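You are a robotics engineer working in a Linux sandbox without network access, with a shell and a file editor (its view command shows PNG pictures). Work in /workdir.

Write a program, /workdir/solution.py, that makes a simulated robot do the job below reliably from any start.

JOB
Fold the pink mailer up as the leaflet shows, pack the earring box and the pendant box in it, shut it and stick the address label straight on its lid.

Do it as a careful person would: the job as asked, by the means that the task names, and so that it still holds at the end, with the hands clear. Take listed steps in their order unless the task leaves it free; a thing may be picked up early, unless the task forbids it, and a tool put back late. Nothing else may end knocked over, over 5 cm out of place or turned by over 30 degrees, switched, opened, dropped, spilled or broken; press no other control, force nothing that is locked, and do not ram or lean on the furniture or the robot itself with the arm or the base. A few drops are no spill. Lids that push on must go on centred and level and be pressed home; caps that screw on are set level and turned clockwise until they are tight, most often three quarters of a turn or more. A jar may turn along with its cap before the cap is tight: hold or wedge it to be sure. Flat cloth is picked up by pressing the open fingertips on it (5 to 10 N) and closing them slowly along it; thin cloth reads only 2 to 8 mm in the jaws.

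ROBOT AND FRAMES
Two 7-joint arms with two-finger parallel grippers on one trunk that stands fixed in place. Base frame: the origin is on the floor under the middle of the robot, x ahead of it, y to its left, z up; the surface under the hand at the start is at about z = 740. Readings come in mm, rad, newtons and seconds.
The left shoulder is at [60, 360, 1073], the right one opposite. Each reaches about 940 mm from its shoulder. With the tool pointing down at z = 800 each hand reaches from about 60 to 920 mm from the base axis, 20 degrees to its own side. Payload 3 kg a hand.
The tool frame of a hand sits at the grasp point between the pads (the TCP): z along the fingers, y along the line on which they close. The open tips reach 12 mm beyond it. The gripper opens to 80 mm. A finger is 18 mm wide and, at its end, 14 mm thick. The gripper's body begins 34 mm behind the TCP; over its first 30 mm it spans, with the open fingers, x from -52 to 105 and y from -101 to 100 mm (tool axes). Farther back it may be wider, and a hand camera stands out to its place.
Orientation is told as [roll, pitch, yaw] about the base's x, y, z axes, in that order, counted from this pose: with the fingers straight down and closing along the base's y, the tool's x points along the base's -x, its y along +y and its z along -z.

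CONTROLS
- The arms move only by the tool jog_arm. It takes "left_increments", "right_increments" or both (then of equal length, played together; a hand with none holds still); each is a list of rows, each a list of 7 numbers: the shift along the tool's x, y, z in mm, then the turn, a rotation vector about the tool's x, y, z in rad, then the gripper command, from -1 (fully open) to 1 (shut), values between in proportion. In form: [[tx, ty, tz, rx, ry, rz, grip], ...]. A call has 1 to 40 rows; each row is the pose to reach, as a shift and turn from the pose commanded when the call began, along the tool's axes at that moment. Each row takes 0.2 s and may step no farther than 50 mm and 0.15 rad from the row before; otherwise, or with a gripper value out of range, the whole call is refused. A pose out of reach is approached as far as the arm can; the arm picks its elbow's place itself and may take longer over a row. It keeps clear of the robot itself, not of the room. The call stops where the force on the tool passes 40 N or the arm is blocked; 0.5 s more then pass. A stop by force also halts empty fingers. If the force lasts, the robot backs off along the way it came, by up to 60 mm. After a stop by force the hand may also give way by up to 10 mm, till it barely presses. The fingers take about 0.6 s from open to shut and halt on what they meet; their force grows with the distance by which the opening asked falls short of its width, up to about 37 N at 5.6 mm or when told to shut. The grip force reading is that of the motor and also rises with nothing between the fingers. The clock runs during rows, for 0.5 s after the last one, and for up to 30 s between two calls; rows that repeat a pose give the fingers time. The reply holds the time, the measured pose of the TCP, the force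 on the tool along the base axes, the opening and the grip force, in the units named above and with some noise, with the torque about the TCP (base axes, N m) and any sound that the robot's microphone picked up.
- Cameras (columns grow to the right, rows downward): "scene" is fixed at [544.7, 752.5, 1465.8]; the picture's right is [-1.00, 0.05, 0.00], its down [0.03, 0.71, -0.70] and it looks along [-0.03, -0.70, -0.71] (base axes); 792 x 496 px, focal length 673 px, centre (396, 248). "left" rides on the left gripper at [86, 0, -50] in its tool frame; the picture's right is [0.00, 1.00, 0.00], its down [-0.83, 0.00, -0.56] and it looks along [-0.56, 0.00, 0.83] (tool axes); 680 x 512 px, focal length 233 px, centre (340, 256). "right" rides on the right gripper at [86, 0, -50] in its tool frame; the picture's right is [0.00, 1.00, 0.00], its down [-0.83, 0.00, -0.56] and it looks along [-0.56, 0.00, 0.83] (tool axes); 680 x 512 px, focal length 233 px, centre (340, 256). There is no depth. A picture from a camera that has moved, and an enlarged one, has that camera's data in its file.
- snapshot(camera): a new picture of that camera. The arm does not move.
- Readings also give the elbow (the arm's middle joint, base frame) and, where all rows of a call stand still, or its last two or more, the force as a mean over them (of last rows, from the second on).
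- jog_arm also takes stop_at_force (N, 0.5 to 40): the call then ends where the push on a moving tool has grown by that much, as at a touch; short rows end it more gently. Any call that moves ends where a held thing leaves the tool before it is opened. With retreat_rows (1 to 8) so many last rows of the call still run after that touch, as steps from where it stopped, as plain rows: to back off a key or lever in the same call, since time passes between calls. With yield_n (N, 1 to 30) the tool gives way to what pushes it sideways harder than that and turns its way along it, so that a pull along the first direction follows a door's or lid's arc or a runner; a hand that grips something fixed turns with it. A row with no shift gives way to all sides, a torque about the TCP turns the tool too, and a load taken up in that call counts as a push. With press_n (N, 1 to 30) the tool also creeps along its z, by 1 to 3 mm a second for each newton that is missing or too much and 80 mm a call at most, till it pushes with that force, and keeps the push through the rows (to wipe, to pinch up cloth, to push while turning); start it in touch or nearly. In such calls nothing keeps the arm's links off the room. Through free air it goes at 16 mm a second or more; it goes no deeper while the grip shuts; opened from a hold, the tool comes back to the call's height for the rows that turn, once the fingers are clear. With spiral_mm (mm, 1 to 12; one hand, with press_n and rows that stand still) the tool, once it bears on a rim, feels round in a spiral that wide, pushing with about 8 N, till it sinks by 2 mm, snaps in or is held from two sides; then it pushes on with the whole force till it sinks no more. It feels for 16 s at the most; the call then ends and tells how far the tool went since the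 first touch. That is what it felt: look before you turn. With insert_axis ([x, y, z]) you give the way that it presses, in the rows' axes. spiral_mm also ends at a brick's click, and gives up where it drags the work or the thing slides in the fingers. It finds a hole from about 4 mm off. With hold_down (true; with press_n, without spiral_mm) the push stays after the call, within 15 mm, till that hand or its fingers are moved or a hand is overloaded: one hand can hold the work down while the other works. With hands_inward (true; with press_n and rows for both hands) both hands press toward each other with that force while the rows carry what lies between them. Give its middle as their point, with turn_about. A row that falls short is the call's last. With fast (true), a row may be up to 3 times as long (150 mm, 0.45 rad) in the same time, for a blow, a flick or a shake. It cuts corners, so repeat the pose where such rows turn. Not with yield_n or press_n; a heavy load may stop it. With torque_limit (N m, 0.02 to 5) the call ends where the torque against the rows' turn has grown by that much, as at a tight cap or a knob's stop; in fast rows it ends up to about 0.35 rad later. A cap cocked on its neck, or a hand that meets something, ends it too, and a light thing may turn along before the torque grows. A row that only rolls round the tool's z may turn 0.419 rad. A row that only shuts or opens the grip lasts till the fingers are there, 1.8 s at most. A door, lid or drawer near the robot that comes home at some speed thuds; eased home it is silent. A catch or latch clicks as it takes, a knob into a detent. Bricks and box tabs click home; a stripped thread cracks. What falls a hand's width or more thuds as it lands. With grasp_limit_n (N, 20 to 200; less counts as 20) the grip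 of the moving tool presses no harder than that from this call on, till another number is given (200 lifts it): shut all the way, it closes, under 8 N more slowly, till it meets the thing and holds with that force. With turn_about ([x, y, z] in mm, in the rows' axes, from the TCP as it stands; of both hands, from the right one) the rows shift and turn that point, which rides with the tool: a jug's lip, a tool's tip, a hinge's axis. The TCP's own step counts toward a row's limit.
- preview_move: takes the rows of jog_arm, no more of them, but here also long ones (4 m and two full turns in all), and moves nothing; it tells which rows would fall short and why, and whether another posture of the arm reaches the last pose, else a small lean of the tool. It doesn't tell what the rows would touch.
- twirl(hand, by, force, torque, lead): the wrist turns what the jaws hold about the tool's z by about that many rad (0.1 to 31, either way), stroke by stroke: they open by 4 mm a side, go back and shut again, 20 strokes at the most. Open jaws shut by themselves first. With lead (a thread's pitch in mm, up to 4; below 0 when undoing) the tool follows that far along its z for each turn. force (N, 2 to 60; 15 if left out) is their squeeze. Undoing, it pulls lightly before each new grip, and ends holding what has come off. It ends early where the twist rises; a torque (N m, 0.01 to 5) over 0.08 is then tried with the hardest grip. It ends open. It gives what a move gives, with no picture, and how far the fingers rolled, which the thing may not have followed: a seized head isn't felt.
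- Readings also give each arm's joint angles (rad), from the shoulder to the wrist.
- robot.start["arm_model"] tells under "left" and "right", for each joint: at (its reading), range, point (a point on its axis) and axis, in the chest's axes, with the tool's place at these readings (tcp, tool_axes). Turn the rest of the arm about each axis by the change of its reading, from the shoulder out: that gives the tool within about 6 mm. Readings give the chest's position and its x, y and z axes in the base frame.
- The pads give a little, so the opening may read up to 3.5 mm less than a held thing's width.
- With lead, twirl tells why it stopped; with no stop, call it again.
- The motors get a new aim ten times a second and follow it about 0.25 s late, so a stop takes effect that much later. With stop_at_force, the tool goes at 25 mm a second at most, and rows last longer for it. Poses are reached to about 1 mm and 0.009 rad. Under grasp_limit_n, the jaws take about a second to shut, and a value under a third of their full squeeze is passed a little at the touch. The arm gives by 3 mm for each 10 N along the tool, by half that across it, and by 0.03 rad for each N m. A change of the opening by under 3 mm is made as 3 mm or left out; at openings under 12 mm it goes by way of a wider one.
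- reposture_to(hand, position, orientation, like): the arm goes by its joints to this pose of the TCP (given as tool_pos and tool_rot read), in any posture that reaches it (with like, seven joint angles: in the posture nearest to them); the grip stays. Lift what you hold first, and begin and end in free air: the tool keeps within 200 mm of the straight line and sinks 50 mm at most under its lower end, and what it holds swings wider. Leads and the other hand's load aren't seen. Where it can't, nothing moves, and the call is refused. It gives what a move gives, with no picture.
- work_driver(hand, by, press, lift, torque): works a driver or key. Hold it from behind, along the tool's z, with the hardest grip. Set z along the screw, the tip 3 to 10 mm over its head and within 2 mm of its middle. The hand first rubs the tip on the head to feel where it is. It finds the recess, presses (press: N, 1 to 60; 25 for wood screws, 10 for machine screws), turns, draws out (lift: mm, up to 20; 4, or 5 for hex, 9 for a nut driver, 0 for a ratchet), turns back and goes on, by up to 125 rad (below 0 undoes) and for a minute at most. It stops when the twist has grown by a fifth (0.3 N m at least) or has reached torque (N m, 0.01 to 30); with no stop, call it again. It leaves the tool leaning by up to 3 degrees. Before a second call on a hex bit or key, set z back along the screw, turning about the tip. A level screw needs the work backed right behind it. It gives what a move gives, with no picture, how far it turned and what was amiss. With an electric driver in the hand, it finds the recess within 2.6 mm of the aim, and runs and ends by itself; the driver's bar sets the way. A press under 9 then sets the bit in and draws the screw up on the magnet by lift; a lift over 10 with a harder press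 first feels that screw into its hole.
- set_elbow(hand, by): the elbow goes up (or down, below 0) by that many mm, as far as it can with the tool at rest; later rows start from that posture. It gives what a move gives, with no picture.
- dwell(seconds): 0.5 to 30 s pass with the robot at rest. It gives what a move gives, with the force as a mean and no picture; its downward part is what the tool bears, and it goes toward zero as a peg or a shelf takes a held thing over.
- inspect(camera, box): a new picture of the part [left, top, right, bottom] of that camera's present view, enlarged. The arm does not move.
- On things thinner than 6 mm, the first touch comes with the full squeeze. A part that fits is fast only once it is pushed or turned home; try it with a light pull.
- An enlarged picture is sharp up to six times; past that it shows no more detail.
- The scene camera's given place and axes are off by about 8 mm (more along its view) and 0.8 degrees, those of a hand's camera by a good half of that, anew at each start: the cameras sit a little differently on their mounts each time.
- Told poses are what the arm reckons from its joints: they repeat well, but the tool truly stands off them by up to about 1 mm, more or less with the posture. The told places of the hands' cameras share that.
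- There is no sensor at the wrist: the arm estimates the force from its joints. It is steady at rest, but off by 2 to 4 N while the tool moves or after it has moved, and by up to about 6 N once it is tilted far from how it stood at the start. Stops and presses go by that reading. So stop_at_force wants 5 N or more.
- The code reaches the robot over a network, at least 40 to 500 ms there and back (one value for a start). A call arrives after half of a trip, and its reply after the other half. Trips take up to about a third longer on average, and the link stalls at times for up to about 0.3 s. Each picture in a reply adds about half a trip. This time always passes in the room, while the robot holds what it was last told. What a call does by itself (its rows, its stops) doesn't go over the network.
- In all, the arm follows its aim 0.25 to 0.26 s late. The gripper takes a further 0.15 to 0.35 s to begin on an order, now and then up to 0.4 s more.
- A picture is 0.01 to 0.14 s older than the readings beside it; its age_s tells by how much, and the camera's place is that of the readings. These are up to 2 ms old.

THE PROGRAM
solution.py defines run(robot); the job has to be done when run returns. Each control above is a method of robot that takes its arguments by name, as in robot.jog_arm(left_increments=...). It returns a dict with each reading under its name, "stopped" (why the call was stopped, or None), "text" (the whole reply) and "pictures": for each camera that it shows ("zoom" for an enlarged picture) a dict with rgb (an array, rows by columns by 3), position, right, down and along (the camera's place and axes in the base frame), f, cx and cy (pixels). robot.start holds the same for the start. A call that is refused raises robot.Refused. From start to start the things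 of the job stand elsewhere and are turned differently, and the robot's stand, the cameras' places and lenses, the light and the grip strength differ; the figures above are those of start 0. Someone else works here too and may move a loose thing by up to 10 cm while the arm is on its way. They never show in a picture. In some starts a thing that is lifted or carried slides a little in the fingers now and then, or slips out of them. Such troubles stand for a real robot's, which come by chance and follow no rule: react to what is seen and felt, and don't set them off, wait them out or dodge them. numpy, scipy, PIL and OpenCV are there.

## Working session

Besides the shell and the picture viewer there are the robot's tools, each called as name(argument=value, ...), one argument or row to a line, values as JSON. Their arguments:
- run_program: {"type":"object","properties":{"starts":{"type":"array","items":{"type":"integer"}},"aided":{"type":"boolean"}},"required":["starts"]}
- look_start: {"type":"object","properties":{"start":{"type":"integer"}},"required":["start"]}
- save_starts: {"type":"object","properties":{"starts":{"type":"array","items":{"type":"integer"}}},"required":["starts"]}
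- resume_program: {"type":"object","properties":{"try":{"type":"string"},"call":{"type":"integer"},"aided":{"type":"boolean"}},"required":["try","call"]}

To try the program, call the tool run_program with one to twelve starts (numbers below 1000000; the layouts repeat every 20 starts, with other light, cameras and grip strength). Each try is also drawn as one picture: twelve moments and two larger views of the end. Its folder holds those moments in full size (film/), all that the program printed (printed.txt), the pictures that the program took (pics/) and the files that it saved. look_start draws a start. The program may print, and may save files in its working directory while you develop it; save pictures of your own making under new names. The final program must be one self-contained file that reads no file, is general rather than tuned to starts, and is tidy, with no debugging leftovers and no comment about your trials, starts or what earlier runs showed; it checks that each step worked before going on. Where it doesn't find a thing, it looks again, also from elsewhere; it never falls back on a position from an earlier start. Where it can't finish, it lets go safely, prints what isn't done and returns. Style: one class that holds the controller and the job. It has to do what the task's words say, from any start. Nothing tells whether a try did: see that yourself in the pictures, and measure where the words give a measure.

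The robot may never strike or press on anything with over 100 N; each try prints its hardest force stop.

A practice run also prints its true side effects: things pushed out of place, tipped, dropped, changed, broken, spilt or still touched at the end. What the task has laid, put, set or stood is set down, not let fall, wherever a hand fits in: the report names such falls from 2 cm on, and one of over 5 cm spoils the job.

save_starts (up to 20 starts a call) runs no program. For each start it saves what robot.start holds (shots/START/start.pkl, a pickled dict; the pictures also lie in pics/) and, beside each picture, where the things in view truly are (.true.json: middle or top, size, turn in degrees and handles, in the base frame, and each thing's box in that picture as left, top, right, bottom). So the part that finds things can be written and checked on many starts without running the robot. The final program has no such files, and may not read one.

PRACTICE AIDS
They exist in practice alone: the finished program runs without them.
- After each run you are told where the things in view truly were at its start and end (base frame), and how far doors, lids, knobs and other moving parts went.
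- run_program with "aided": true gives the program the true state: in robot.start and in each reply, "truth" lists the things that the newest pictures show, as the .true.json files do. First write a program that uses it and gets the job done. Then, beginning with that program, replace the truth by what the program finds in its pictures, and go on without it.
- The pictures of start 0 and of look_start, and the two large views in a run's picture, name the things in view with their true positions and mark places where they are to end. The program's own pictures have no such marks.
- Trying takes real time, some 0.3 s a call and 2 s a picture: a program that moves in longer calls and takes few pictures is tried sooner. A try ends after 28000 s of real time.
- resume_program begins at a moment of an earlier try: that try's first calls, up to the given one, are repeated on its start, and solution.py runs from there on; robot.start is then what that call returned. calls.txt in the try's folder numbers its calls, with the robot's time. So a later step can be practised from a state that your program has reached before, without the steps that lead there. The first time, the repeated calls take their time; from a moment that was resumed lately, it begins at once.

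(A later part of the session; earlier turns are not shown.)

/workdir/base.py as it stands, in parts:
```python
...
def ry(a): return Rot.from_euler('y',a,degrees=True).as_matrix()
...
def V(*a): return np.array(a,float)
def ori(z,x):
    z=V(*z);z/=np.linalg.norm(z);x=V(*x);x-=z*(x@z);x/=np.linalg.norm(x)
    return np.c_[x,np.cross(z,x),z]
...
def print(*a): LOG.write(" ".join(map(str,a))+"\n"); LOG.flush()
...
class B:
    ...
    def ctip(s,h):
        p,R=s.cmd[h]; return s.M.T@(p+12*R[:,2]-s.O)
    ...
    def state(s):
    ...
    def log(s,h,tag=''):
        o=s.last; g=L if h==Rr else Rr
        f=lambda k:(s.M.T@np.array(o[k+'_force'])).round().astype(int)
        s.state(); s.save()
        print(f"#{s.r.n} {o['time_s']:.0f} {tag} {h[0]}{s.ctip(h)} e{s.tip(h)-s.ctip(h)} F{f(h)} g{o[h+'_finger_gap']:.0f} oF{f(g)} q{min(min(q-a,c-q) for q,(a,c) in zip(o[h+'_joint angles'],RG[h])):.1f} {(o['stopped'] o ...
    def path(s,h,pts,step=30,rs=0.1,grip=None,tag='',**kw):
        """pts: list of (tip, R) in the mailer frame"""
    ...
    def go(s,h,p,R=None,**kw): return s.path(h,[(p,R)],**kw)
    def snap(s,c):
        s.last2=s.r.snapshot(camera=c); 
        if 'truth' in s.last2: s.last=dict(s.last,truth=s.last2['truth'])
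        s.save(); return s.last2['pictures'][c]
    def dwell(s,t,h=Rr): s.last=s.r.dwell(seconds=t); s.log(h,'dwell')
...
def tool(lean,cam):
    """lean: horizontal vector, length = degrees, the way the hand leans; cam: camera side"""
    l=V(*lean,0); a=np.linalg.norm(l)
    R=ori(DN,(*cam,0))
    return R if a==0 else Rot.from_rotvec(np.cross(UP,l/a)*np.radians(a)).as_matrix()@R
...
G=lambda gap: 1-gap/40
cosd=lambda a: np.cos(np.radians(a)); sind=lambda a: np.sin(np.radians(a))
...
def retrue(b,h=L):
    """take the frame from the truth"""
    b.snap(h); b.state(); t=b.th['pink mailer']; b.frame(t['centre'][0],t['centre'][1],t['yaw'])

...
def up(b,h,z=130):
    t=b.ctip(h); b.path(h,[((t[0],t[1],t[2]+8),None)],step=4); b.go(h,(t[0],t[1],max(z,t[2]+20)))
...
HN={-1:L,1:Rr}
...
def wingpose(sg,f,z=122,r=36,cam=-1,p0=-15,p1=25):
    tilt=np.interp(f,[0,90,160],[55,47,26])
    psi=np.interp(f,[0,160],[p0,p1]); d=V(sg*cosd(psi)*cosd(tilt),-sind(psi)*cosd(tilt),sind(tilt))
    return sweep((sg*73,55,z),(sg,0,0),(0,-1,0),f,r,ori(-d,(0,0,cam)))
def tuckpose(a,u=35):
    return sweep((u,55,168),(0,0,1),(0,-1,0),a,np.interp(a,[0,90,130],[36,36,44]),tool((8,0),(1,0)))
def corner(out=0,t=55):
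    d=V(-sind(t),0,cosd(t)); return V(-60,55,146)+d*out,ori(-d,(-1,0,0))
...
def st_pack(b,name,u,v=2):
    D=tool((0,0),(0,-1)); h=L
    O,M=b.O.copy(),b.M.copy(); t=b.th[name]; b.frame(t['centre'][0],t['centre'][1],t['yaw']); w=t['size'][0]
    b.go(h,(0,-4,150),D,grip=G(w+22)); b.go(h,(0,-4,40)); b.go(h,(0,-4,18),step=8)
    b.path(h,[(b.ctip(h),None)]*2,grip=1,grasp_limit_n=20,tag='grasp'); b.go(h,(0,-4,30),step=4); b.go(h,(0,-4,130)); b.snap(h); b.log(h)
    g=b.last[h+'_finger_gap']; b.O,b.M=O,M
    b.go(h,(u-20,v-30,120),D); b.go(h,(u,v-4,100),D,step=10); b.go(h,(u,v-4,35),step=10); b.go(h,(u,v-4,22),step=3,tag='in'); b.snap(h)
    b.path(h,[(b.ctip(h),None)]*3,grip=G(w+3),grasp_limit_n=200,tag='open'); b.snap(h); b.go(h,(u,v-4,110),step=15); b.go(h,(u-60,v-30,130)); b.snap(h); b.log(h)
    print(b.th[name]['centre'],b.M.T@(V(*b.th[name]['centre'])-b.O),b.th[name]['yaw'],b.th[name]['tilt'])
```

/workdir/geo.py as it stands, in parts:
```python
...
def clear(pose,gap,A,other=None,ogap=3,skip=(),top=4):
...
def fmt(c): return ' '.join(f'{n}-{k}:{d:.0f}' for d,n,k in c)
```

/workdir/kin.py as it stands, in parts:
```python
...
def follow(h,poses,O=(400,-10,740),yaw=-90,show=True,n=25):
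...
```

resume_program(
  try="045_start17",
  call=252,
  aided=true,
)

```text
start 17: the program ran to its end; ended at 481 s after 39 calls; force stops 1, the hardest at 56 N; side effects: order box left roll is still touched; order earrings is still touched; picture: runs/046_start17/film.png
truly, at the start (base frame, mm): pink mailer middle [478.0, -8.0, 741.0], turned -93.0 degrees; earring box middle [499.0, 317.0, 760.0], turned -87.0 degrees; pink mailer inside top [482.0, -8.0, 743.0], turned -93.0 degrees; pendant box middle [609.0, 323.0, 760.0], turned -87.0 degrees; address label middle [530.0, -325.0, 815.0], turned -87.0 degrees; order board middle [559.0, 320.0, 745.0], turned -87.0 degrees; label feeder middle [573.0, -323.0, 777.0], turned -87.0 degrees; pink mailer right lid wing middle [642.0, -110.0, 741.0], turned to 0.0 degrees (shut 90.0, open 0.0); pink mailer right back ear middle [557.0, -115.0, 741.0], turned to 0.0 degrees (shut 90.0, open 0.0); pink mailer left inner wall middle [486.0, 173.0, 741.0], turned to 0.0 degrees (shut 90.0, open 0.0); pink mailer right inner wall middle [470.0, -189.0, 741.0], turned to 0.0 degrees (shut 90.0, open 0.0); pink mailer right wall top middle [472.0, -156.0, 741.0], turned to 0.0 degrees (shut 90.0, open 0.0); pink mailer right outer wall middle [473.0, -122.0, 741.0], turned to -0.0 degrees (shut 90.0, open 0.0); pink mailer lid middle [645.0, -15.0, 741.0], turned to -0.0 degrees (shut 90.0, open 0.0); pink mailer left wall top middle [485.0, 140.0, 741.0], turned to 0.0 degrees (shut 90.0, open 0.0); pink mailer back wall middle [563.0, -12.0, 741.0], turned to -0.0 degrees (shut 90.0, open 0.0)
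truly, at the end (base frame, mm): pink mailer middle [522.0, 5.0, 742.0], turned -96.0 degrees; earring box middle [524.0, 52.0, 805.0], turned -89.0 degrees; pink mailer inside top [526.0, 5.0, 743.0], turned -96.0 degrees; pendant box middle [525.0, 6.0, 752.0], turned -90.0 degrees; address label middle [530.0, -325.0, 815.0], turned -87.0 degrees; pink mailer left wall top middle [530.0, 85.0, 802.0], turned to 93.2 degrees (shut 90.0, open 0.0); pink mailer left inner wall middle [530.0, 81.0, 772.0], turned to 86.1 degrees (shut 90.0, open 0.0); pink mailer left outer wall middle [530.0, 88.0, 772.0], turned to 89.5 degrees (shut 90.0, open 0.0); pink mailer left front ear middle [500.0, 88.0, 771.0], turned to 89.5 degrees (shut 90.0, open 0.0); pink mailer front wall middle [468.0, 11.0, 772.0], turned to 89.4 degrees (shut 90.0, open 0.0); pink mailer lid middle [577.0, 0.0, 855.0], turned to -0.1 degrees (shut 90.0, open 0.0); pink mailer back wall middle [576.0, 0.0, 772.0], turned to 89.4 degrees (shut 90.0, open 0.0); pink mailer left lid wing middle [586.0, 94.0, 855.0], turned to 0.8 degrees (shut 90.0, open 0.0); pink mailer right wall top middle [514.0, -75.0, 804.0], turned to 79.8 degrees (shut 90.0, open 0.0); pink mailer right inner wall middle [514.0, -71.0, 774.0], turned to 99.4 degrees (shut 90.0, open 0.0); pink mailer right outer wall middle [513.0, -78.0, 773.0], turned to 89.6 degrees (shut 90.0, open 0.0)
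truly, parts that move: pink mailer right lid wing turns from 90 (shut) to 0 (open) degrees: 0 at the start, 0 to 0.6 on the way, 0.6 at the end; pink mailer right back ear turns from 90 (shut) to 0 (open) degrees: 0 at the start, 0 to 0 on the way, 0 at the end; pink mailer left inner wall turns from 90 (shut) to 0 (open) degrees: 0 at the start, 0 to 96.6 on the way, 86.1 at the end; pink mailer right inner wall turns from 90 (shut) to 0 (open) degrees: 0 at the start, 0 to 100.1 on the way, 99.4 at the end; pink mailer right wall top turns from 90 (shut) to 0 (open) degrees: 0 at the start, 0 to 85.7 on the way, 79.8 at the end; pink mailer right outer wall turns from 90 (shut) to 0 (open) degrees: -0 at the start, -0 to 89.9 on the way, 89.6 at the end; pink mailer lid turns from 90 (shut) to 0 (open) degrees: -0 at the start, -0.3 to -0 on the way, -0.1 at the end; pink mailer left wall top turns from 90 (shut) to 0 (open) degrees: 0 at the start, 0 to 93.2 on the way, 93.2 at the end
```

```bash
cd /workdir && ./lg 130; ls runs/046*/pics/*.png
```

```text
/workdir/runs/046_start17/
#253 431 r[280. -40. 200.] e[ 0.2 -0.4 -0.3] F[-1 2 0] g30 oF[-1 0 3] q0.2 M=459,80,742,-105,0 bw=89 fw=89 lfe=90 liw=96 low=90 lw
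#254 434 carry l[-37.5 14.6 38. ] e[ 0.4 -0.1 0. ] F[ 0 -2 1] g10 oF[-1 1 0] q0.5 M=519,31,742,-90,1 bw=89 fw=89 lfe=90 liw=97 low
#255 436 l[-81.4 -36.2 35.5] e[ 0.3 -0.1 0.5] F[ 0 -1 2] g10 oF[0 1 0] q0.5 M=519,31,742,-90,0 bw=89 fw=89 lfe=90 liw=96 low=90 lw
#256 437 open l[-81.4 -36.2 35.5] e[ 0.4 -0.2 -0.5] F[ 0 -2 0] g30 oF[0 1 0] q0.5 M=519,31,741,-90,0 bw=89 fw=89 lfe=90 liw=95 low
#257 438 l[-81.4 -36.2 43.5] e[ 0.5 -0.5 -0.4] F[ 1 -1 0] g30 oF[0 2 0] q0.5 M=519,31,741,-90,0 bw=89 fw=89 lfe=90 liw=95 low=90 l
#258 439 l[-81.4 -36.2 150. ] e[ 0.1 -0.4 0.2] F[-2 0 -2] g30 oF[0 1 0] q0.5 M=519,31,741,-90,0 bw=89 fw=89 lfe=90 liw=95 low=90 l
#259 441 l[-250. 0. 200.] e[0.3 0. 0.1] F[ 1 -1 2] g30 oF[0 1 0] q0.6 M=519,31,741,-90,0 lfe=90 liw=95 low=90 lwt=84 rlw=1 row=90 
#261 441 l[-249. 1. 200.] e[0.3 0. 0.1] F[ 1 -1 2] g30 oF[0 1 0] q0.6 M=519,31,741,-90,0 liw=95 low=90 lwt=84 riw=99 rlw=1 row=90 
#262 443 l[ -0. -4. 150.] e[0. 0.4 0.5] F[ 2 -3 4] g66 oF[0 1 0] q0.8 M=519,31,741,-90,0 liw=95 low=90 lwt=84 riw=99 rlw=1 row=90 
#263 444 l[-0. -4. 40.] e[ 1. -0. 0.3] F[-1 -3 1] g66 oF[0 1 0] q0.9 M=519,31,741,-90,0 bw=89 liw=95 low=90 lwt=84 riw=99 rlw=1 ro
#264 446 l[-0. -4. 18.] e[0.7 0.1 0.6] F[ 2 -1 2] g66 oF[1 1 0] q0.9 M=519,31,741,-90,0 bw=89 liw=95 low=90 lwt=84 riw=99 rlw=1 ro
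#265 450 grasp l[-0. -4. 18.] e[-0.3 -0.1 0.6] F[ 1 -2 2] g42 oF[1 1 0] q0.9 M=519,31,741,-90,0 bw=89 liw=95 low=90 lwt=84 riw=99 
#266 451 l[-0. -4. 30.] e[0.6 0.5 0.2] F[ 0 -1 1] g42 oF[1 1 0] q0.9 M=519,31,741,-90,0 bw=89 liw=95 low=90 lwt=84 riw=99 rlw=1 ro
#267 452 l[ -0. -4. 130.] e[-0.1 -0.6 0.2] F[ 0 -1 -1] g42 oF[1 1 0] q0.8 M=519,31,741,-90,0 liw=95 low=90 lwt=84 riw=99 rlw=1 row
#268 452 l[ -0. -4. 130.] e[-0.1 -0.6 0.2] F[ 0 -1 -1] g42 oF[1 1 0] q0.8 M=519,31,741,-90,0 fw=89 liw=95 low=90 lwt=84 riw=99 rlw
#269 455 l[ 5. -26. 120.] e[-0.2 0.3 -0.4] F[0 0 3] g42 oF[ 1 1 -1] q0.8 M=519,5,741,-96,0 bw=89 fw=89 liw=95 llw=1 low=90 lwt=84 
#270 456 l[ 25. -0. 100.] e[-0.2 -0.1 0. ] F[-1 -2 2] g42 oF[ 1 1 -1] q0.9 M=519,5,741,-96,0 bw=89 fw=89 liw=95 llw=1 low=90 lwt=8
#271 458 l[25. -0. 35.] e[-0.2 0.2 0. ] F[-1 0 1] g42 oF[ 1 1 -1] q1.0 M=519,5,741,-96,0 bw=89 fw=89 liw=95 llw=1 low=90 lwt=84 ri
#272 460 in l[25. -0. 22.] e[-0.1 -0.1 -0.2] F[ 0 -1 0] g42 oF[ 0 0 -1] q1.0 M=519,5,741,-96,0 bw=89 fw=89 liw=95 llw=1 low=90 lwt
#274 462 open l[25. -0. 22.] e[ 0. 0. -0.5] F[ 0 -1 1] g48 oF[ 0 0 -1] q1.0 M=519,5,741,-96,0 bw=89 fw=89 liw=95 llw=1 low=90 lwt=
#276 464 l[ 25. -0. 110.] e[0. 0.5 0.4] F[-1 -2 1] g48 oF[ 1 1 -1] q0.9 M=519,5,741,-96,0 bw=89 fw=89 liw=95 llw=1 low=90 lwt=84 r
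#277 465 l[-35. -26. 130.] e[ 0. -0.2 -0.3] F[ 1 -2 1] g48 oF[ 1 0 -1] q0.7 M=519,5,741,-96,0 bw=89 fw=89 liw=95 llw=1 low=90 lwt=
#278 465 l[-35. -26. 130.] e[ 0. -0.2 -0.3] F[ 1 -2 1] g48 oF[ 1 0 -1] q0.7 M=519,5,741,-96,0 bw=89 fw=89 liw=95 llw=1 low=90 lwt=
[523.0, 6.0, 752.0] [25. 4. 12.] -90.0 0
#279 467 l[ -0. -4. 150.] e[ 0. -0.3 0.4] F[ 1 -1 0] g70 oF[1 0 0] q0.4 M=519,5,741,-96,0 fw=89 liw=95 llw=1 low=90 lwt=84 riw=99 
#280 469 l[-0. -4. 40.] e[-0.6 0.6 -0.2] F[ 0 -2 1] g70 oF[ 0 0 -1] q0.5 M=519,5,741,-96,0 fw=89 liw=95 llw=1 low=90 lwt=84 riw=99
#281 470 l[-0. -4. 18.] e[-0.4 0.5 0.4] F[-1 -2 2] g70 oF[ 0 0 -1] q0.5 M=519,5,741,-96,0 fw=89 liw=95 llw=1 low=90 lwt=84 riw=99 
#282 472 grasp l[-0. -4. 18.] e[-0.3 0.5 0.5] F[-1 -2 2] g46 oF[ 0 0 -1] q0.5 M=519,5,741,-96,0 fw=89 liw=95 llw=1 low=90 lwt=84 r
#283 474 l[-0. -4. 30.] e[-0.5 0.1 0.2] F[ 0 -1 0] g46 oF[ 0 0 -1] q0.5 M=519,5,741,-96,0 fw=89 liw=95 llw=1 low=90 lwt=84 riw=99 
#284 475 l[ -0. -4. 130.] e[ 0.2 -0.4 0.2] F[-1 -1 0] g46 oF[0 0 0] q0.4 M=519,5,741,-96,0 fw=89 liw=95 llw=1 low=90 lwt=84 riw=99
#285 475 l[ -0. -4. 130.] e[ 0.2 -0.4 0.2] F[-1 -1 0] g46 oF[0 0 0] q0.4 M=519,5,741,-96,0 fw=89 liw=95 llw=1 low=90 lwt=84 riw=99
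#286 478 l[-44. -26. 120.] e[0.4 0.1 0.1] F[0 0 1] g46 oF[0 0 0] q0.7 M=519,5,741,-96,0 bw=89 fw=89 liw=95 llw=1 low=90 lwt=84 riw
#287 479 l[-24. 0. 100.] e[-0.1 0.2 0.1] F[ 2 -1 0] g46 oF[0 0 0] q0.8 M=519,5,741,-96,0 bw=89 fw=89 liw=95 llw=1 low=90 lwt=84 ri
#288 481 l[-20.9 0.9 62.5] e[0. 0. 0.] F[ 0 -2 8] g46 oF[1 0 0] q0.9 stopped in row 7 (left hand): the force on the tool passed i 
time_s: 480.9
left_tool_pos: [519.8, 51.5, 814.5]
left_tool_rot: [0.035, -0.007, 0.009]
left_force: [-1.7, 0.1, 7.7]
left_moment: [0.05, -0.14, 0.2]
left_finger_gap: 46.5
left_finger_force: 17.2
left_joint angles: [1.136, 0.525, -0.513, 2.173, 0.421, 0.557, 0.325]
left_elbow: [189.9, 176.9, 1309.9]
right_tool_pos: [348.7, -181.3, 952.0]
right_tool_rot: [0.0, -0.002, -0.263]
right_force: [0.4, -1.0, 0.1]
right_moment: [0.08, 0.11, -0.04]
right_finger_gap: 30.2
right_finger_force: 0.1
right_joint angles: [-0.093, -0.572, 0.73, 2.85, 0.52, 0.808, 0.442]
right_elbow: [-54.1, -294.0, 1371.9]
left j
runs/046_start17/pics/295_right.png
runs/046_start17/pics/304_left.png
runs/046_start17/pics/305_right.png
runs/046_start17/pics/312_left.png
runs/046_start17/pics/317_left.png
runs/046_start17/pics/319_left.png
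runs/046_start17/pics/323_left.png
runs/046_start17/pics/330_left.png
runs/046_start17/pics/334_left.png
runs/046_start17/pics/335_right.png
runs/046_start17/pics/336_scene.png
```

```bash
cd /workdir && python3 - <<'E'
s=open('base.py').read()
s=s.replace("b.go(h,(u-20,v-30,120),D); b.go(h,(u,v-4,100),D,step=10)","b.path(h,[((-260,-50,130),D),((u,v-50,110),D)]); b.go(h,(u,v-4,100),D,step=10)")
s=s.replace("b.go(h,(u-60,v-30,130)); b.snap(h); b.log(h)\n","b.go(h,(u-20,v-50,130)); b.snap(h); b.log(h); b.go(h,(-260,-50,150))\n")
open('base.py','w').write(s)
E
cat > /tmp/x.py <<'E'
def run(robot):
    b=B(robot); D=tool((0,0),(0,-1)); h=Rr
    b.snap(L); b.state()
    st_pack(b,'pendant box',25,4); st_pack(b,'earring box',-24,4); retrue(b,L)
    b.go(L,(-260,0,230)); b.path(L,[corner(70)],grip=G(30)); b.path(L,[corner()],step=10); b.path(L,[corner()]*2,grip=1,tag='corner')
    p,R=tuckpose(0)
    b.path(Rr,[((260,60,260),R),(p+V(0,15,50),R),(p+V(0,12,0),R)],grip=1); b.path(Rr,[tuckpose(0)],step=3)
    for A in (range(4,61,4),range(64,133,4)):
        b.path(Rr,[tuckpose(a) for a in A],tag='tuck'); b.snap(Rr); b.log(Rr)
    b.snap('scene'); b.dwell(6); b.path(Rr,[tuckpose(a) for a in range(126,50,-8)]); b.go(Rr,(200,60,260)); b.snap(Rr); b.log(Rr,'free')
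    p,R=wingpose(1,0)
    b.path(Rr,[(p+V(40,20,50),R),(p+V(0,12,0),R)]); b.path(Rr,[wingpose(1,0)],step=3)
    for A in (range(5,91,5),range(95,161,5)):
        b.path(Rr,[wingpose(1,a) for a in A],tag='wing'); b.snap(Rr); b.snap(L); b.log(Rr)
    b.snap('scene'); b.dwell(6); b.path(Rr,[wingpose(1,a) for a in range(150,70,-10)]); b.go(Rr,b.ctip(Rr)+V(70,0,60)); b.snap(Rr); b.log(Rr,'free'); b.snap('scene')
E
./mk 46 261
```

```text
(no output)
```

resume_program(
  try="046_start17",
  call=261,
  aided=true,
)

```text
start 17: the program ran to its end; ended at 549 s after 67 calls; force stops 0; side effects: order box lid is still touched; order box left dust is still touched; picture: runs/047_start17/film.png
truly, at the start (base frame, mm): pink mailer middle [478.0, -8.0, 741.0], turned -93.0 degrees; earring box middle [499.0, 317.0, 760.0], turned -87.0 degrees; pink mailer inside top [482.0, -8.0, 743.0], turned -93.0 degrees; pendant box middle [609.0, 323.0, 760.0], turned -87.0 degrees; address label middle [530.0, -325.0, 815.0], turned -87.0 degrees; order board middle [559.0, 320.0, 745.0], turned -87.0 degrees; label feeder middle [573.0, -323.0, 777.0], turned -87.0 degrees; pink mailer right lid wing middle [642.0, -110.0, 741.0], turned to 0.0 degrees (shut 90.0, open 0.0); pink mailer right back ear middle [557.0, -115.0, 741.0], turned to 0.0 degrees (shut 90.0, open 0.0); pink mailer left inner wall middle [486.0, 173.0, 741.0], turned to 0.0 degrees (shut 90.0, open 0.0); pink mailer right inner wall middle [470.0, -189.0, 741.0], turned to 0.0 degrees (shut 90.0, open 0.0); pink mailer right wall top middle [472.0, -156.0, 741.0], turned to 0.0 degrees (shut 90.0, open 0.0); pink mailer right outer wall middle [473.0, -122.0, 741.0],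 turned to -0.0 degrees (shut 90.0, open 0.0); pink mailer lid middle [645.0, -15.0, 741.0], turned to -0.0 degrees (shut 90.0, open 0.0); pink mailer left wall top middle [485.0, 140.0, 741.0], turned to 0.0 degrees (shut 90.0, open 0.0); pink mailer back wall middle [563.0, -12.0, 741.0], turned to -0.0 degrees (shut 90.0, open 0.0)
truly, at the end (base frame, mm): pink mailer middle [519.0, 32.0, 742.0], turned -90.0 degrees; earring box middle [524.0, 55.0, 752.0], turned -90.0 degrees; pink mailer inside top [523.0, 32.0, 743.0], turned -90.0 degrees; pendant box middle [523.0, 8.0, 752.0], turned -90.0 degrees; address label middle [530.0, -325.0, 815.0], turned -87.0 degrees; pink mailer left lid wing middle [573.0, 127.0, 855.0], turned to -0.1 degrees (shut 90.0, open 0.0); pink mailer tuck flap middle [548.0, 32.0, 919.0], turned to 64.2 degrees (shut 90.0, open 0.0); pink mailer lid middle [573.0, 32.0, 855.0], turned to 0.0 degrees (shut 90.0, open 0.0); pink mailer left wall top middle [519.0, 113.0, 803.0], turned to 84.0 degrees (shut 90.0, open 0.0); pink mailer right lid wing middle [550.0, -39.0, 855.0], turned to 91.4 degrees (shut 90.0, open 0.0); pink mailer left inner wall middle [519.0, 109.0, 773.0], turned to 95.3 degrees (shut 90.0, open 0.0); pink mailer left outer wall middle [519.0, 116.0, 772.0], turned to 89.6 degrees (shut 90.0, open 0.0); pink mailer back wall middle [573.0, 32.0, 772.0], turned to 90.0 degrees (shut 90.0, open 0.0); pink mailer left front ear middle [488.0, 112.0, 771.0], turned to 89.5 degrees (shut 90.0, open 0.0); pink mailer right wall top middle [519.0, -48.0, 803.0], turned to 79.8 degrees (shut 90.0, open 0.0); pink mailer front wall middle [464.0, 32.0, 772.0], turned to 89.4 degrees (shut 90.0, open 0.0)
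truly, parts that move: pink mailer right lid wing turns from 90 (shut) to 0 (open) degrees: 0 at the start, 0 to 154.9 on the way, 91.4 at the end; pink mailer right back ear turns from 90 (shut) to 0 (open) degrees: 0 at the start, 0 to 89.5 on the way, 89.5 at the end; pink mailer left inner wall turns from 90 (shut) to 0 (open) degrees: 0 at the start, 0 to 96.6 on the way, 95.3 at the end; pink mailer right inner wall turns from 90 (shut) to 0 (open) degrees: 0 at the start, 0 to 99.4 on the way, 99.4 at the end; pink mailer right wall top turns from 90 (shut) to 0 (open) degrees: 0 at the start, 0 to 79.8 on the way, 79.8 at the end; pink mailer right outer wall turns from 90 (shut) to 0 (open) degrees: -0 at the start, -0 to 89.6 on the way, 89.6 at the end; pink mailer lid turns from 90 (shut) to 0 (open) degrees: -0 at the start, -0.3 to 1.6 on the way, 0 at the end; pink mailer left wall top turns from 90 (shut) to 0 (open) degrees: 0 at the start, 0 to 84 on the way, 84 at the end
```

```bash
cd /workdir && cat > lg2 <<'E'
#!/bin/bash
# log without the box-wall angles
/workdir/lg 400 | sed -E 's/ (bw|fw|lfe|rfe|lbe|rbe|low|row|lwt|rwt|liw|riw)=[0-9-]+//g' | cut -c1-${1:-170}
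E
chmod +x lg2; ./lg2 | grep -v '^#2[6-8]'; ls runs/047*/pics/*scene.png
```

```text
/workdir/runs/047_start17/
[523.0, 5.0, 752.0] [26. 4. 12.] -90.0 0
#290 482 l[-24. 0. 35.] e[ 0.9 -0. -0.1] F[ 2 -2 1] g46 oF[0 0 0] q0.9 M=519,29,741,-90,0 rlw=1
#291 484 in l[-24. 0. 22.] e[0.3 0.6 0. ] F[ 0 -3 3] g46 oF[0 0 0] q0.9 M=519,29,741,-90,0 rlw=1
#293 485 open l[-24. 0. 22.] e[0.4 0.4 0. ] F[ 0 -3 4] g50 oF[0 0 0] q0.9 M=518,32,741,-90,0 rlw=1
#295 487 l[-24. 0. 110.] e[ 0.5 -0.4 -0.2] F[0 0 0] g50 oF[0 0 0] q0.8 M=518,32,741,-90,0 rlw=1
#296 488 l[-44. -46. 130.] e[ 0. 0. -0.5] F[-1 -1 0] g50 oF[0 1 0] q0.7 M=518,32,741,-90,0 rlw=1
#297 488 l[-44. -46. 130.] e[ 0. 0. -0.5] F[-1 -1 0] g50 oF[0 1 0] q0.7 M=518,32,741,-90,0 rlw=1
#298 490 l[-260. -50. 150.] e[ 0.1 -0.2 0.2] F[ 1 -1 0] g50 oF[-1 1 1] q0.4 M=518,32,741,-90,0 rlw=1
[523.0, 55.0, 752.0] [-24. 4. 12.] -90.0 0
#300 492 l[-260. -0. 230.] e[0.8 0.1 1. ] F[ 1 -2 0] g50 oF[0 0 1] q0.6 M=518,32,741,-90,0 rlw=1
#301 496 l[-117.3 55. 186.2] e[ 0.5 0.3 -0.1] F[ 0 -2 0] g30 oF[0 0 0] q0.8 M=518,32,741,-90,0 rlw=1
#302 498 l[-60. 55. 146.] e[-0. -0.2 -0.2] F[ 1 -1 0] g30 oF[0 0 0] q0.9 M=518,32,741,-90,0 rlw=1
#303 499 corner l[-60. 55. 146.] e[-0. -0.2 -0.2] F[ 1 -2 0] g3 oF[0 0 0] q0.9 M=518,32,742,-90,0 l=1 rlw=1
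#304 506 r[ 35. 82.5 204. ] e[ 0.6 -0.3 0.3] F[2 2 0] g0 oF[ 1 -2 1] q1.2 M=518,33,742,-90,0 rlw=1
#305 507 r[ 35. 70.5 204. ] e[1.1 0.4 0.3] F[1 1 0] g0 oF[ 1 -2 1] q1.1 M=518,32,742,-90,0 rlw=1
#306 511 tuck r[ 35. 28.6 194.3] e[0.8 1.9 1.6] F[1 7 0] g0 oF[ 2 -9 3] q1.0 M=514,34,742,-94,0 l=2 llw=5 rlw=1 tf=44
#307 511 r[ 35. 28.6 194.3] e[0.8 1.9 1.6] F[1 7 0] g0 oF[ 2 -9 3] q1.0 M=514,35,742,-94,0 l=2 llw=5 rlw=1 tf=44
#308 515 tuck r[ 35. 14.4 147.3] e[ 0.3 3.9 13.1] F[ 1 6 23] g0 oF[ 2 -6 2] q0.9 M=515,35,742,-93,0 l=2 llw=4 rlw=1 tf=108
#309 515 r[ 35. 14.4 147.3] e[ 0.3 3.9 13.1] F[ 1 6 23] g0 oF[ 2 -6 2] q0.9 M=515,35,742,-93,0 l=2 llw=4 rlw=1 tf=109
#311 522 dwell r[ 35. 14.4 147.3] e[ 0.1 3.7 12.6] F[ 1 6 22] g0 oF[ 2 -6 2] q0.9 M=515,35,742,-93,0 l=2 llw=4 rlw=1 tf=110
#312 524 r[ 35. 32.2 197.9] e[ 1. -0.4 0.1] F[0 0 0] g0 oF[0 0 0] q1.0 M=518,33,742,-90,0 llw=1 rlw=1 tf=64
#313 526 r[200. 60. 260.] e[ 0.6 0.2 -0.1] F[-1 1 0] g0 oF[ 0 0 -1] q0.9 M=519,32,742,-90,0 rlw=1 tf=64
#314 526 free r[200. 60. 260.] e[ 0.6 0.2 -0.1] F[-1 1 0] g0 oF[ 0 0 -1] q0.9 M=519,32,742,-90,0 rlw=1 tf=64
#315 529 r[109. 83.9 122. ] e[0.6 0.1 0.3] F[2 1 0] g0 oF[ 1 -3 1] q1.0 M=519,32,742,-90,0 rlw=1 tf=64
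#316 530 r[109. 71.9 122. ] e[ 0.7 0.4 -0.1] F[3 2 1] g0 oF[ 0 -3 1] q1.0 M=519,32,742,-90,0 rlw=1 tf=64
#317 534 wing r[ 82.9 19. 122. ] e[ 0.9 -0.4 0. ] F[4 3 0] g0 oF[ 0 -3 1] q0.7 M=515,35,742,-92,0 llw=2 rlw=83 tf=64
#319 534 r[ 82.9 19. 122. ] e[ 0.9 -0.4 0. ] F[4 3 0] g0 oF[ 0 -3 1] q0.7 M=515,35,742,-92,0 llw=2 rlw=83 tf=64
#320 538 wing r[ 44. 29.4 122. ] e[ 1.4 -0.1 0.3] F[5 0 0] g0 oF[-4 -2 1] q0.5 M=520,32,742,-90,0 rlw=155 tf=64
#322 538 r[ 44. 29.4 122. ] e[ 1.4 -0.1 0.3] F[5 0 0] g0 oF[-4 -2 1] q0.5 M=520,32,742,-90,0 rlw=155 tf=64
#324 545 dwell r[ 44. 29.4 122. ] e[1.4 0.2 0.2] F[5 0 1] g0 oF[-3 -2 1] q0.5 M=520,32,742,-89,0 rlw=155 tf=64
#325 547 r[ 90.6 21.6 122. ] e[-0. -0.2 0.1] F[3 1 2] g0 oF[ 2 -1 0] q0.7 M=519,32,742,-90,0 rlw=91 tf=64
#326 548 r[160.6 21.6 182. ] e[ 1. -0.7 -0.4] F[3 2 1] g0 oF[1 0 2] q0.6 M=519,32,742,-90,0 rlw=91 tf=64
#327 548 free r[160.6 21.6 182. ] e[ 1. -0.7 -0.4] F[3 2 1] g0 oF[1 0 2] q0.6 M=519,32,742,-90,0 rlw=91 tf=64
runs/047_start17/pics/358_scene.png
runs/047_start17/pics/371_scene.png
runs/047_start17/pics/376_scene.png
```

```bash
cd /workdir
cat >> base.py <<'E'
def tpinch(a,be=0,out=0,u=20,r=36,sg=1,cam=1):
    q=V(0,-sind(a),cosd(a)); d=q*cosd(be)+V(sg*sind(be),0,0)
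    return V(u,55,168)+q*r+d*out,ori(-d,V(sg*cam,0,0)*cosd(be)-q*cam*sind(be))
E
cat > /tmp/k.py <<'E'
from geo import *
A0=dict(fw=90,bw=90,lfe=90,rfe=90,lbe=90,rbe=90,low=90,row=90,lwt=82,rwt=82,liw=98,riw=98,rlw=92)
for O,yaw in (((520,30,740),-90),((600,30,740),-90),((560,30,740),-60)):
 for be in (0,25,50):
  for cam in (1,-1):
    A=(0,30,50,64,80,95)
    P=[tpinch(a,be,u=20 if be<40 else 45,cam=cam) for a in A]
    print(O,yaw,be,cam,np.round(follow(Rr,P,O,yaw,show=False),2), '' if O[0]>520 else [fmt(clear(p,3,dict(A0,tf=a),skip=('tf',),top=1)) for a,p in zip(A,P)][2:])
for be in (0,25,50):
  print(be,[fmt(clear(wingpose(-1,f),0,dict(A0,tf=55,llw=f),tpinch(55,be,u=20 if be<40 else 45),3,skip=('llw',),top=1)) for f in (0,90,130,160)])
E
./k
```

```text
(520, 30, 740) -90 0 1 [1.18 0.85 0.82 0.77 0.73 0.68] ['body-tf:26', 'body-tf:26', 'body-fw:20', 'body-fw:-8']
(520, 30, 740) -90 0 -1 [0.18 0.59 0.79 0.73 0.57 0.5 ] ['body-tf:26', 'body-tf:26', 'body-fw:20', 'body-fw:-8']
(520, 30, 740) -90 25 1 [ 0.98  0.41 -0.13 -0.53 -0.74 -0.39] ['body-tf:15', 'body-tf:15', 'body-tf:15', 'body-fw:-8']
(520, 30, 740) -90 25 -1 [ 0.13  0.45 -0.16 -0.59 -1.03 -1.17] ['body-tf:15', 'body-tf:15', 'body-tf:15', 'body-fw:-8']
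(520, 30, 740) -90 50 1 [ 0.91  0.58  0.    0.08 -0.22 -0.57] ['body-tf:26', 'k1-rlw:15', 'k1-rlw:1', 'k1-rlw:-6']
(520, 30, 740) -90 50 -1 [-0.06  0.82  0.42  0.24  0.19  0.31] ['body-tf:26', 'k2-rlw:15', 'k2-rlw:1', 'k2-rlw:-6']
(600, 30, 740) -90 0 1 [1.13 1.01 0.95 0.87 0.68 0.64] 
(600, 30, 740) -90 0 -1 [0.04 0.44 0.9  0.68 0.49 0.43] 
(600, 30, 740) -90 25 1 [ 1.2   0.52  0.02 -0.39 -0.77 -0.44] 
(600, 30, 740) -90 25 -1 [ 0.    0.62 -0.03 -0.44 -0.94 -1.28] 
(600, 30, 740) -90 50 1 [ 1.17  0.73  0.11  0.19 -0.12 -0.46] 
(600, 30, 740) -90 50 -1 [-0.18  0.93  0.62  0.39  0.29  0.35] 
(560, 30, 740) -60 0 1 [ 1.16  0.75  0.09 -0.34 -0.76 -0.54] 
(560, 30, 740) -60 0 -1 [ 0.46  0.66  0.09 -0.38 -0.97 -1.48] 
(560, 30, 740) -60 25 1 [ 1.14  0.81  0.23 -0.04 -0.21 -0.18] 
(560, 30, 740) -60 25 -1 [0.76 0.94 0.85 0.44 0.29 0.33] 
(560, 30, 740) -60 50 1 [ 1.03  0.93  0.37  0.37  0.06 -0.2 ] 
(560, 30, 740) -60 50 -1 [1.04 1.13 1.02 0.97 0.95 0.97] 
0 ['body-llw:18', 'black-tf:17', 'black-tf:10', 'black-tf:3']
25 ['body-llw:18', 'black-tf:17', 'black-tf:10', 'black-tf:3']
50 ['body-llw:18', 'black-tf:17', 'black-tf:10', 'black-tf:3']
```

```bash
cd /workdir && cat >> base.py <<'E'
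def lidpose(th,a,lean,rear=False,gap=44,u=0,r=36):
    """open hand over the lid's corner; the front finger on the tuck, or the rear one on the lid"""
    q=lambda x:V(0,-sind(x),cosd(x)); H=V(u,54.6,63); C=H+105*q(th); R=ori(-q(lean),(1,0,0)); y=q(lean+90)
    if rear: return C-r*q(th)+1.5*q(th-90)+y*gap/2,R
    b=th+a; p=C+1.5*q(b-90)
    if b-lean<90: return p+(r+14)*q(b)-y*(14+gap/2),R
    return p+r*q(b)-y*gap/2,R
def st_wing(b,sg,f1=162):
    h=HN[sg]; p,R=wingpose(sg,0)
    b.path(h,[(p+V(sg*60,20,80),R),(p+V(0,12,0),R)],grip=1); b.path(h,[wingpose(sg,0)],step=3)
    for A in (range(5,91,5),np.linspace(95,f1,14)):
        b.path(h,[wingpose(sg,a) for a in A],tag='wing'); b.snap(h); b.log(h)
    b.dwell(6,h); b.path(h,[wingpose(sg,a) for a in range(150,70,-10)]); b.go(h,b.ctip(h)+V(sg*90,0,60)); b.snap(h); b.log(h,'free')
def st_shut(b,a0=55):
    h=Rr; p,R=lidpose(0,a0-10,0)
    b.path(h,[(p+V(0,0,40),R),(p,R)],grip=G(44),step=20)
    def run(P,tag): b.path(h,P,tag=tag); b.snap(L); b.log(h)
    run([lidpose(np.interp(a,[60,80],[0,6]),a,0) for a in np.linspace(a0-7,90,14)],'a90')
    run([lidpose(6,a,l) for a,l in np.linspace((90,0),(115,-27),10)[1:]],'a115')
    for t0,t1 in ((6,30),(30,50),(50,60),(60,68)):
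        run([lidpose(t,115,t-33) for t in np.arange(t0+2,t1+.1,2)],f'th{t1}')
    run([lidpose(t,115,l,rear=True) for t,l in np.linspace((68,35),(72,0),10)],'swap')
    run([lidpose(t,115,0,rear=True) for t in np.linspace(72,91,14)],'home')
    b.dwell(3); up(b,h,120); b.snap(L); b.log(h,'free')
E
cat > /tmp/x.py <<'E'
def run(robot):
    b=B(robot); D=tool((0,0),(0,-1)); h=Rr
    b.path(Rr,[((200,-30,260),tool((0,0),(1,0))),tpinch(58,out=60)],grip=G(40)); b.path(Rr,[tpinch(58)],step=10); b.path(Rr,[tpinch(58)]*2,grip=1,tag='pinch')
    b.go(Rr,b.ctip(Rr)-V(0,0,1.5),step=1); print(b.last['right_joint angles'])
    b.path(L,[corner()]*2,grip=G(30)); b.path(L,[corner(70)],step=15)
    st_wing(b,-1); b.snap('scene')
    b.path(Rr,[tpinch(58)]*2,grip=G(40)); b.path(Rr,[tpinch(58,out=50)],step=10)
    b.go(L,(-230,-10,200),ry(-20)@tool((0,0),(-1,0)),grip=-1); retrue(b,L); b.log(L)
    b.go(Rr,(0,0,260),tool((0,0),(1,0)))
    st_shut(b); b.snap('scene')
E
./mk 47 327
```

```text
(no output)
```

resume_program(
  try="047_start17",
  call=327,
  aided=true,
)

```text
start 17: the program ran to its end; ended at 618 s after 44 calls; force stops 0; side effects: none; picture: runs/048_start17/film.png
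truly, at the start (base frame, mm): pink mailer middle [478.0, -8.0, 741.0], turned -93.0 degrees; earring box middle [499.0, 317.0, 760.0], turned -87.0 degrees; pink mailer inside top [482.0, -8.0, 743.0], turned -93.0 degrees; pendant box middle [609.0, 323.0, 760.0], turned -87.0 degrees; address label middle [530.0, -325.0, 815.0], turned -87.0 degrees; order board middle [559.0, 320.0, 745.0], turned -87.0 degrees; label feeder middle [573.0, -323.0, 777.0], turned -87.0 degrees; pink mailer right lid wing middle [642.0, -110.0, 741.0], turned to 0.0 degrees (shut 90.0, open 0.0); pink mailer right back ear middle [557.0, -115.0, 741.0], turned to 0.0 degrees (shut 90.0, open 0.0); pink mailer left inner wall middle [486.0, 173.0, 741.0], turned to 0.0 degrees (shut 90.0, open 0.0); pink mailer right inner wall middle [470.0, -189.0, 741.0], turned to 0.0 degrees (shut 90.0, open 0.0); pink mailer right wall top middle [472.0, -156.0, 741.0], turned to 0.0 degrees (shut 90.0, open 0.0); pink mailer right outer wall middle [473.0, -122.0, 741.0], turned to -0.0 degrees (shut 90.0, open 0.0); pink mailer lid middle [645.0, -15.0, 741.0], turned to -0.0 degrees (shut 90.0, open 0.0); pink mailer left wall top middle [485.0, 140.0, 741.0], turned to 0.0 degrees (shut 90.0, open 0.0); pink mailer back wall middle [563.0, -12.0, 741.0], turned to -0.0 degrees (shut 90.0, open 0.0)
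truly, at the end (base frame, mm): pink mailer middle [519.0, 32.0, 741.0], turned -90.0 degrees; address label middle [530.0, -325.0, 815.0], turned -87.0 degrees; pink mailer lid middle [519.0, 32.0, 802.0], turned to 89.1 degrees (shut 90.0, open 0.0); pink mailer tuck flap middle [468.0, 32.0, 775.0], turned to 90.5 degrees (shut 90.0, open 0.0); pink mailer front wall middle [465.0, 32.0, 772.0], turned to 89.3 degrees (shut 90.0, open 0.0); pink mailer right wall top middle [519.0, -48.0, 803.0], turned to 79.8 degrees (shut 90.0, open 0.0); pink mailer left wall top middle [519.0, 112.0, 803.0], turned to 84.0 degrees (shut 90.0, open 0.0); pink mailer right lid wing middle [519.0, -39.0, 780.0], turned to 91.3 degrees (shut 90.0, open 0.0); pink mailer left lid wing middle [519.0, 103.0, 780.0], turned to 93.2 degrees (shut 90.0, open 0.0); pink mailer right front ear middle [489.0, -48.0, 771.0], turned to 89.5 degrees (shut 90.0, open 0.0); pink mailer right inner wall middle [519.0, -44.0, 774.0], turned to 99.4 degrees (shut 90.0, open 0.0); pink mailer left inner wall middle [519.0, 109.0, 773.0], turned to 95.3 degrees (shut 90.0, open 0.0); pink mailer back wall middle [572.0, 32.0, 772.0], turned to 91.0 degrees (shut 90.0, open 0.0); pink mailer right outer wall middle [519.0, -51.0, 772.0], turned to 89.6 degrees (shut 90.0, open 0.0); pink mailer left outer wall middle [519.0, 116.0, 772.0], turned to 89.6 degrees (shut 90.0, open 0.0); order board middle [559.0, 320.0, 745.0], turned -87.0 degrees
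truly, parts that move: pink mailer right lid wing turns from 90 (shut) to 0 (open) degrees: 0 at the start, 0 to 154.9 on the way, 91.3 at the end; pink mailer right back ear turns from 90 (shut) to 0 (open) degrees: 0 at the start, 0 to 89.5 on the way, 89.5 at the end; pink mailer left inner wall turns from 90 (shut) to 0 (open) degrees: 0 at the start, 0 to 95.3 on the way, 95.3 at the end; pink mailer right inner wall turns from 90 (shut) to 0 (open) degrees: 0 at the start, 0 to 99.4 on the way, 99.4 at the end; pink mailer right wall top turns from 90 (shut) to 0 (open) degrees: 0 at the start, 0 to 79.8 on the way, 79.8 at the end; pink mailer right outer wall turns from 90 (shut) to 0 (open) degrees: -0 at the start, -0 to 89.6 on the way, 89.6 at the end; pink mailer lid turns from 90 (shut) to 0 (open) degrees: -0 at the start, -3 to 89.1 on the way, 89.1 at the end; pink mailer left wall top turns from 90 (shut) to 0 (open) degrees: 0 at the start, 0 to 84 on the way, 84 at the end
```

```bash
cd /workdir && ./lg2 ; ls runs/048*/pics/*.png | xargs -n1 basename | tr '\n' ' '
```

```text
/workdir/runs/048_start17/
#328 553 r[ 20. -26.4 218.9] e[0.4 0.7 0. ] F[1 1 0] g40 oF[ 1 -1 1] q0.5 M=519,32,742,-90,0 rlw=91 tf=64
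#329 555 r[ 20. 24.5 187.1] e[ 0.5 -0.1 0.1] F[ 0 -1 1] g40 oF[ 1 -2 1] q0.4 M=519,32,742,-90,0 rlw=91 tf=64
#330 556 pinch r[ 20. 24.5 187.1] e[ 0.5 -0.2 -0.3] F[ 0 -2 1] g3 oF[2 0 1] q0.4 M=519,32,742,-90,0 rlw=91 tf=57
#331 557 r[ 20. 24.5 185.6] e[ 0.3 -0.4 0.8] F[ 0 -2 2] g3 oF[ 1 -2 1] q0.4 M=519,32,741,-90,0 rlw=91 tf=58
[-1.124, -0.972, 1.95, 2.409, 0.318, -0.202, -0.632]
#332 558 l[-60. 55. 146.] e[ 0.1 -0.1 -0. ] F[ 1 -3 1] g30 oF[-1 -1 2] q0.9 M=519,32,742,-90,0 rlw=91 tf=58
#333 560 l[-117.3 55. 186.2] e[ 0.5 0.4 -0.2] F[3 0 1] g30 oF[ 1 -1 3] q0.8 M=519,32,742,-90,0 rlw=91 tf=58
#334 562 l[-109. 83.9 122. ] e[0.1 0.4 0.3] F[ 0 -1 2] g0 oF[-1 -1 2] q1.0 M=519,32,741,-90,0 rlw=91 tf=58
#335 564 l[-109. 71.9 122. ] e[0.4 0.6 0.3] F[1 0 2] g0 oF[ 0 -1 2] q1.0 M=519,32,742,-90,0 rlw=91 tf=58
#336 568 wing l[-82.9 19. 122. ] e[-0.5 0.5 0.4] F[-2 -1 0] g0 oF[ 2 -2 2] q0.7 M=495,31,748,-90,6 l=-3 llw=87 rlw=91 tf=67
#337 568 l[-82.9 19. 122. ] e[-0.5 0.5 0.4] F[-2 -1 0] g0 oF[ 2 -2 2] q0.7 M=495,31,748,-90,6 l=-3 llw=88 rlw=91 tf=67
#338 572 wing l[-43.2 30.2 122. ] e[-0.3 -0. 0.7] F[-2 -3 -1] g0 oF[3 2 2] q0.6 M=519,32,742,-90,0 llw=158 rlw=91 tf=59
#339 572 l[-43.2 30.2 122. ] e[-0.3 -0. 0.7] F[-2 -3 -1] g0 oF[3 2 2] q0.6 M=519,32,742,-90,0 llw=158 rlw=91 tf=59
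#340 578 dwell l[-43.2 30.2 122. ] e[-0.4 -0. 0.5] F[-2 -3 0] g0 oF[2 1 2] q0.6 M=520,32,741,-90,0 llw=158 rlw=91 tf=58
#341 580 l[-90.6 21.6 122. ] e[-0.3 0.1 -0.1] F[1 0 1] g0 oF[0 2 2] q0.7 M=520,32,741,-90,0 l=1 llw=93 rlw=91 tf=57
#342 582 l[-180.6 21.6 182. ] e[ 0.2 -0.3 0.6] F[ 1 -2 1] g0 oF[1 2 2] q0.6 M=520,32,741,-90,0 l=1 llw=93 rlw=91 tf=57
#343 582 free l[-180.6 21.6 182. ] e[ 0.2 -0.3 0.6] F[ 1 -2 1] g0 oF[1 2 2] q0.6 M=520,32,742,-90,0 l=1 llw=93 rlw=91 tf=57
#345 584 r[ 20. 24.5 187.1] e[ 0.6 -0.5 0.2] F[1 2 1] g40 oF[ 1 -2 1] q0.4 M=520,32,741,-90,0 llw=93 rlw=91 tf=57
#346 585 r[ 20. -17.9 213.6] e[0.6 0.4 0.2] F[0 0 0] g40 oF[ 1 -1 0] q0.4 M=520,32,741,-90,0 llw=93 rlw=91 tf=57
#347 586 l[-230. -10. 200.] e[-0. -0.3 0.3] F[ 0 -1 1] g80 oF[1 0 1] q0.5 M=520,32,741,-90,0 llw=93 rlw=91 tf=57
#348 586 l[-230. -12. 200.] e[-0. -0.3 0.3] F[ 0 -1 1] g80 oF[1 0 1] q0.5 M=520,32,741,-90,0 llw=93 rlw=91 tf=57
#349 589 r[ 0. 0. 260.] e[ 0.5 -0.6 0.2] F[0 1 1] g40 oF[ 0 0 -1] q0.8 M=520,32,741,-90,0 llw=93 rlw=91 tf=57
#350 591 r[ -0. 56.3 204.4] e[1. 0.1 0.1] F[-1 1 1] g44 oF[ 0 -2 2] q0.7 M=520,32,741,-90,0 llw=93 rlw=91 tf=57
#351 594 a90 r[ -0. 29.7 165.2] e[ 0.3 -0.2 0.9] F[1 0 3] g44 oF[ 0 -3 1] q0.6 M=520,32,741,-90,0 l=5 llw=93 rlw=91 tf=88
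#352 594 r[ -0. 29.7 165.2] e[ 0.3 -0.2 0.9] F[1 0 3] g44 oF[ 0 -3 1] q0.6 M=520,32,741,-90,0 l=5 llw=93 rlw=91 tf=88
#353 597 a115 r[ -0. 31.6 140.2] e[ 1. -0.8 1.4] F[0 1 2] g44 oF[-1 -2 1] q0.4 M=521,32,741,-90,0 l=6 llw=93 rlw=91 tf=111
#354 597 r[ -0. 31.6 140.2] e[ 1. -0.8 1.4] F[0 1 2] g44 oF[-1 -2 1] q0.4 M=521,32,741,-90,0 l=6 llw=93 rlw=91 tf=111
#355 600 th30 r[ 0. 2.2 124.2] e[ 0.6 -0.3 1. ] F[0 2 2] g44 oF[ 0 -2 1] q0.6 M=519,32,742,-90,0 l=24 llw=93 rlw=91 tf=116
#356 600 r[ 0. 2.2 124.2] e[ 0.6 -0.3 1. ] F[0 2 2] g44 oF[ 0 -2 1] q0.6 M=519,32,741,-90,0 l=24 llw=93 rlw=91 tf=116
#357 603 th50 r[ 0. -15.6 102.5] e[ 0.5 -0.2 1.7] F[1 0 4] g44 oF[ 1 -2 -1] q0.6 M=520,32,741,-90,0 l=44 llw=93 rlw=91 tf=116
#358 603 r[ 0. -15.6 102.5] e[ 0.5 -0.2 1.7] F[1 0 4] g44 oF[ 1 -2 -1] q0.6 M=520,32,741,-90,0 l=44 llw=93 rlw=91 tf=116
#359 604 th60 r[ -0. -21.4 89.8] e[ 0.8 -0.2 1. ] F[0 0 4] g44 oF[ 0 -3 -1] q0.6 M=522,31,741,-90,0 l=56 llw=93 rlw=91 tf=113
#360 604 r[ -0. -21.4 89.8] e[ 0.8 -0.2 1. ] F[0 0 4] g44 oF[ 0 -3 -1] q0.6 M=522,31,741,-90,0 l=56 llw=93 rlw=91 tf=113
#361 606 th68 r[ 0. -24.3 78.9] e[ 1.1 -0.2 0.5] F[0 0 2] g44 oF[ 0 -3 -1] q0.6 M=524,31,741,-90,0 l=65 llw=93 rlw=91 tf=111
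#362 606 r[ 0. -24.3 78.9] e[ 1.1 -0.2 0.5] F[0 0 2] g44 oF[ 0 -3 -1] q0.6 M=524,31,741,-90,0 l=65 llw=93 rlw=91 tf=111
#363 608 swap r[ -0. -32.6 85.7] e[0.9 0.2 0.9] F[1 0 3] g44 oF[ 0 -2 1] q0.5 M=520,32,741,-90,0 l=69 llw=93 rlw=91 tf=104
#364 608 r[ -0. -32.6 85.7] e[0.9 0.2 0.9] F[1 0 3] g44 oF[ 0 -2 1] q0.5 M=520,32,741,-90,0 l=69 llw=93 rlw=91 tf=104
#365 612 home r[ -0. -36.4 63.3] e[ 0.5 -0.1 0.6] F[1 1 2] g44 oF[-1 -2 1] q0.5 M=519,32,741,-90,0 l=89 llw=93 rlw=91 tf=91
#366 612 r[ -0. -36.4 63.3] e[ 0.5 -0.1 0.6] F[1 1 2] g44 oF[-1 -2 1] q0.5 M=519,32,741,-90,0 l=89 llw=93 rlw=91 tf=90
#367 616 dwell r[ -0. -36.4 63.3] e[ 0.3 -0.3 0.4] F[1 1 2] g44 oF[-1 -2 1] q0.5 M=519,32,741,-90,0 l=89 llw=93 rlw=91 tf=90
#368 617 r[ -0. -36.4 71.3] e[ 0.3 -0.4 0.2] F[-1 1 0] g44 oF[-1 -2 1] q0.5 M=519,32,741,-90,0 l=89 llw=93 rlw=91 tf=90
#369 618 r[ -0. -36.4 120. ] e[ 1.3 -0.2 -0.1] F[-2 2 -1] g44 oF[-2 -2 2] q0.6 M=519,32,741,-90,0 l=89 llw=93 rlw=91 tf=90
#370 618 free r[ -0. -36.4 120. ] e[ 1.3 -0.2 -0.1] F[-2 2 -1] g44 oF[-2 -2 2] q0.6 M=519,32,741,-90,0 l=89 llw=93 rlw=91 tf=90
377_right.png 388_left.png 390_left.png 394_left.png 395_scene.png 399_left.png 403_left.png 405_left.png 407_left.png 409_left.png 411_left.png 413_left.png 415_left.png 417_left.png 422_left.png 423_scene.png 
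```

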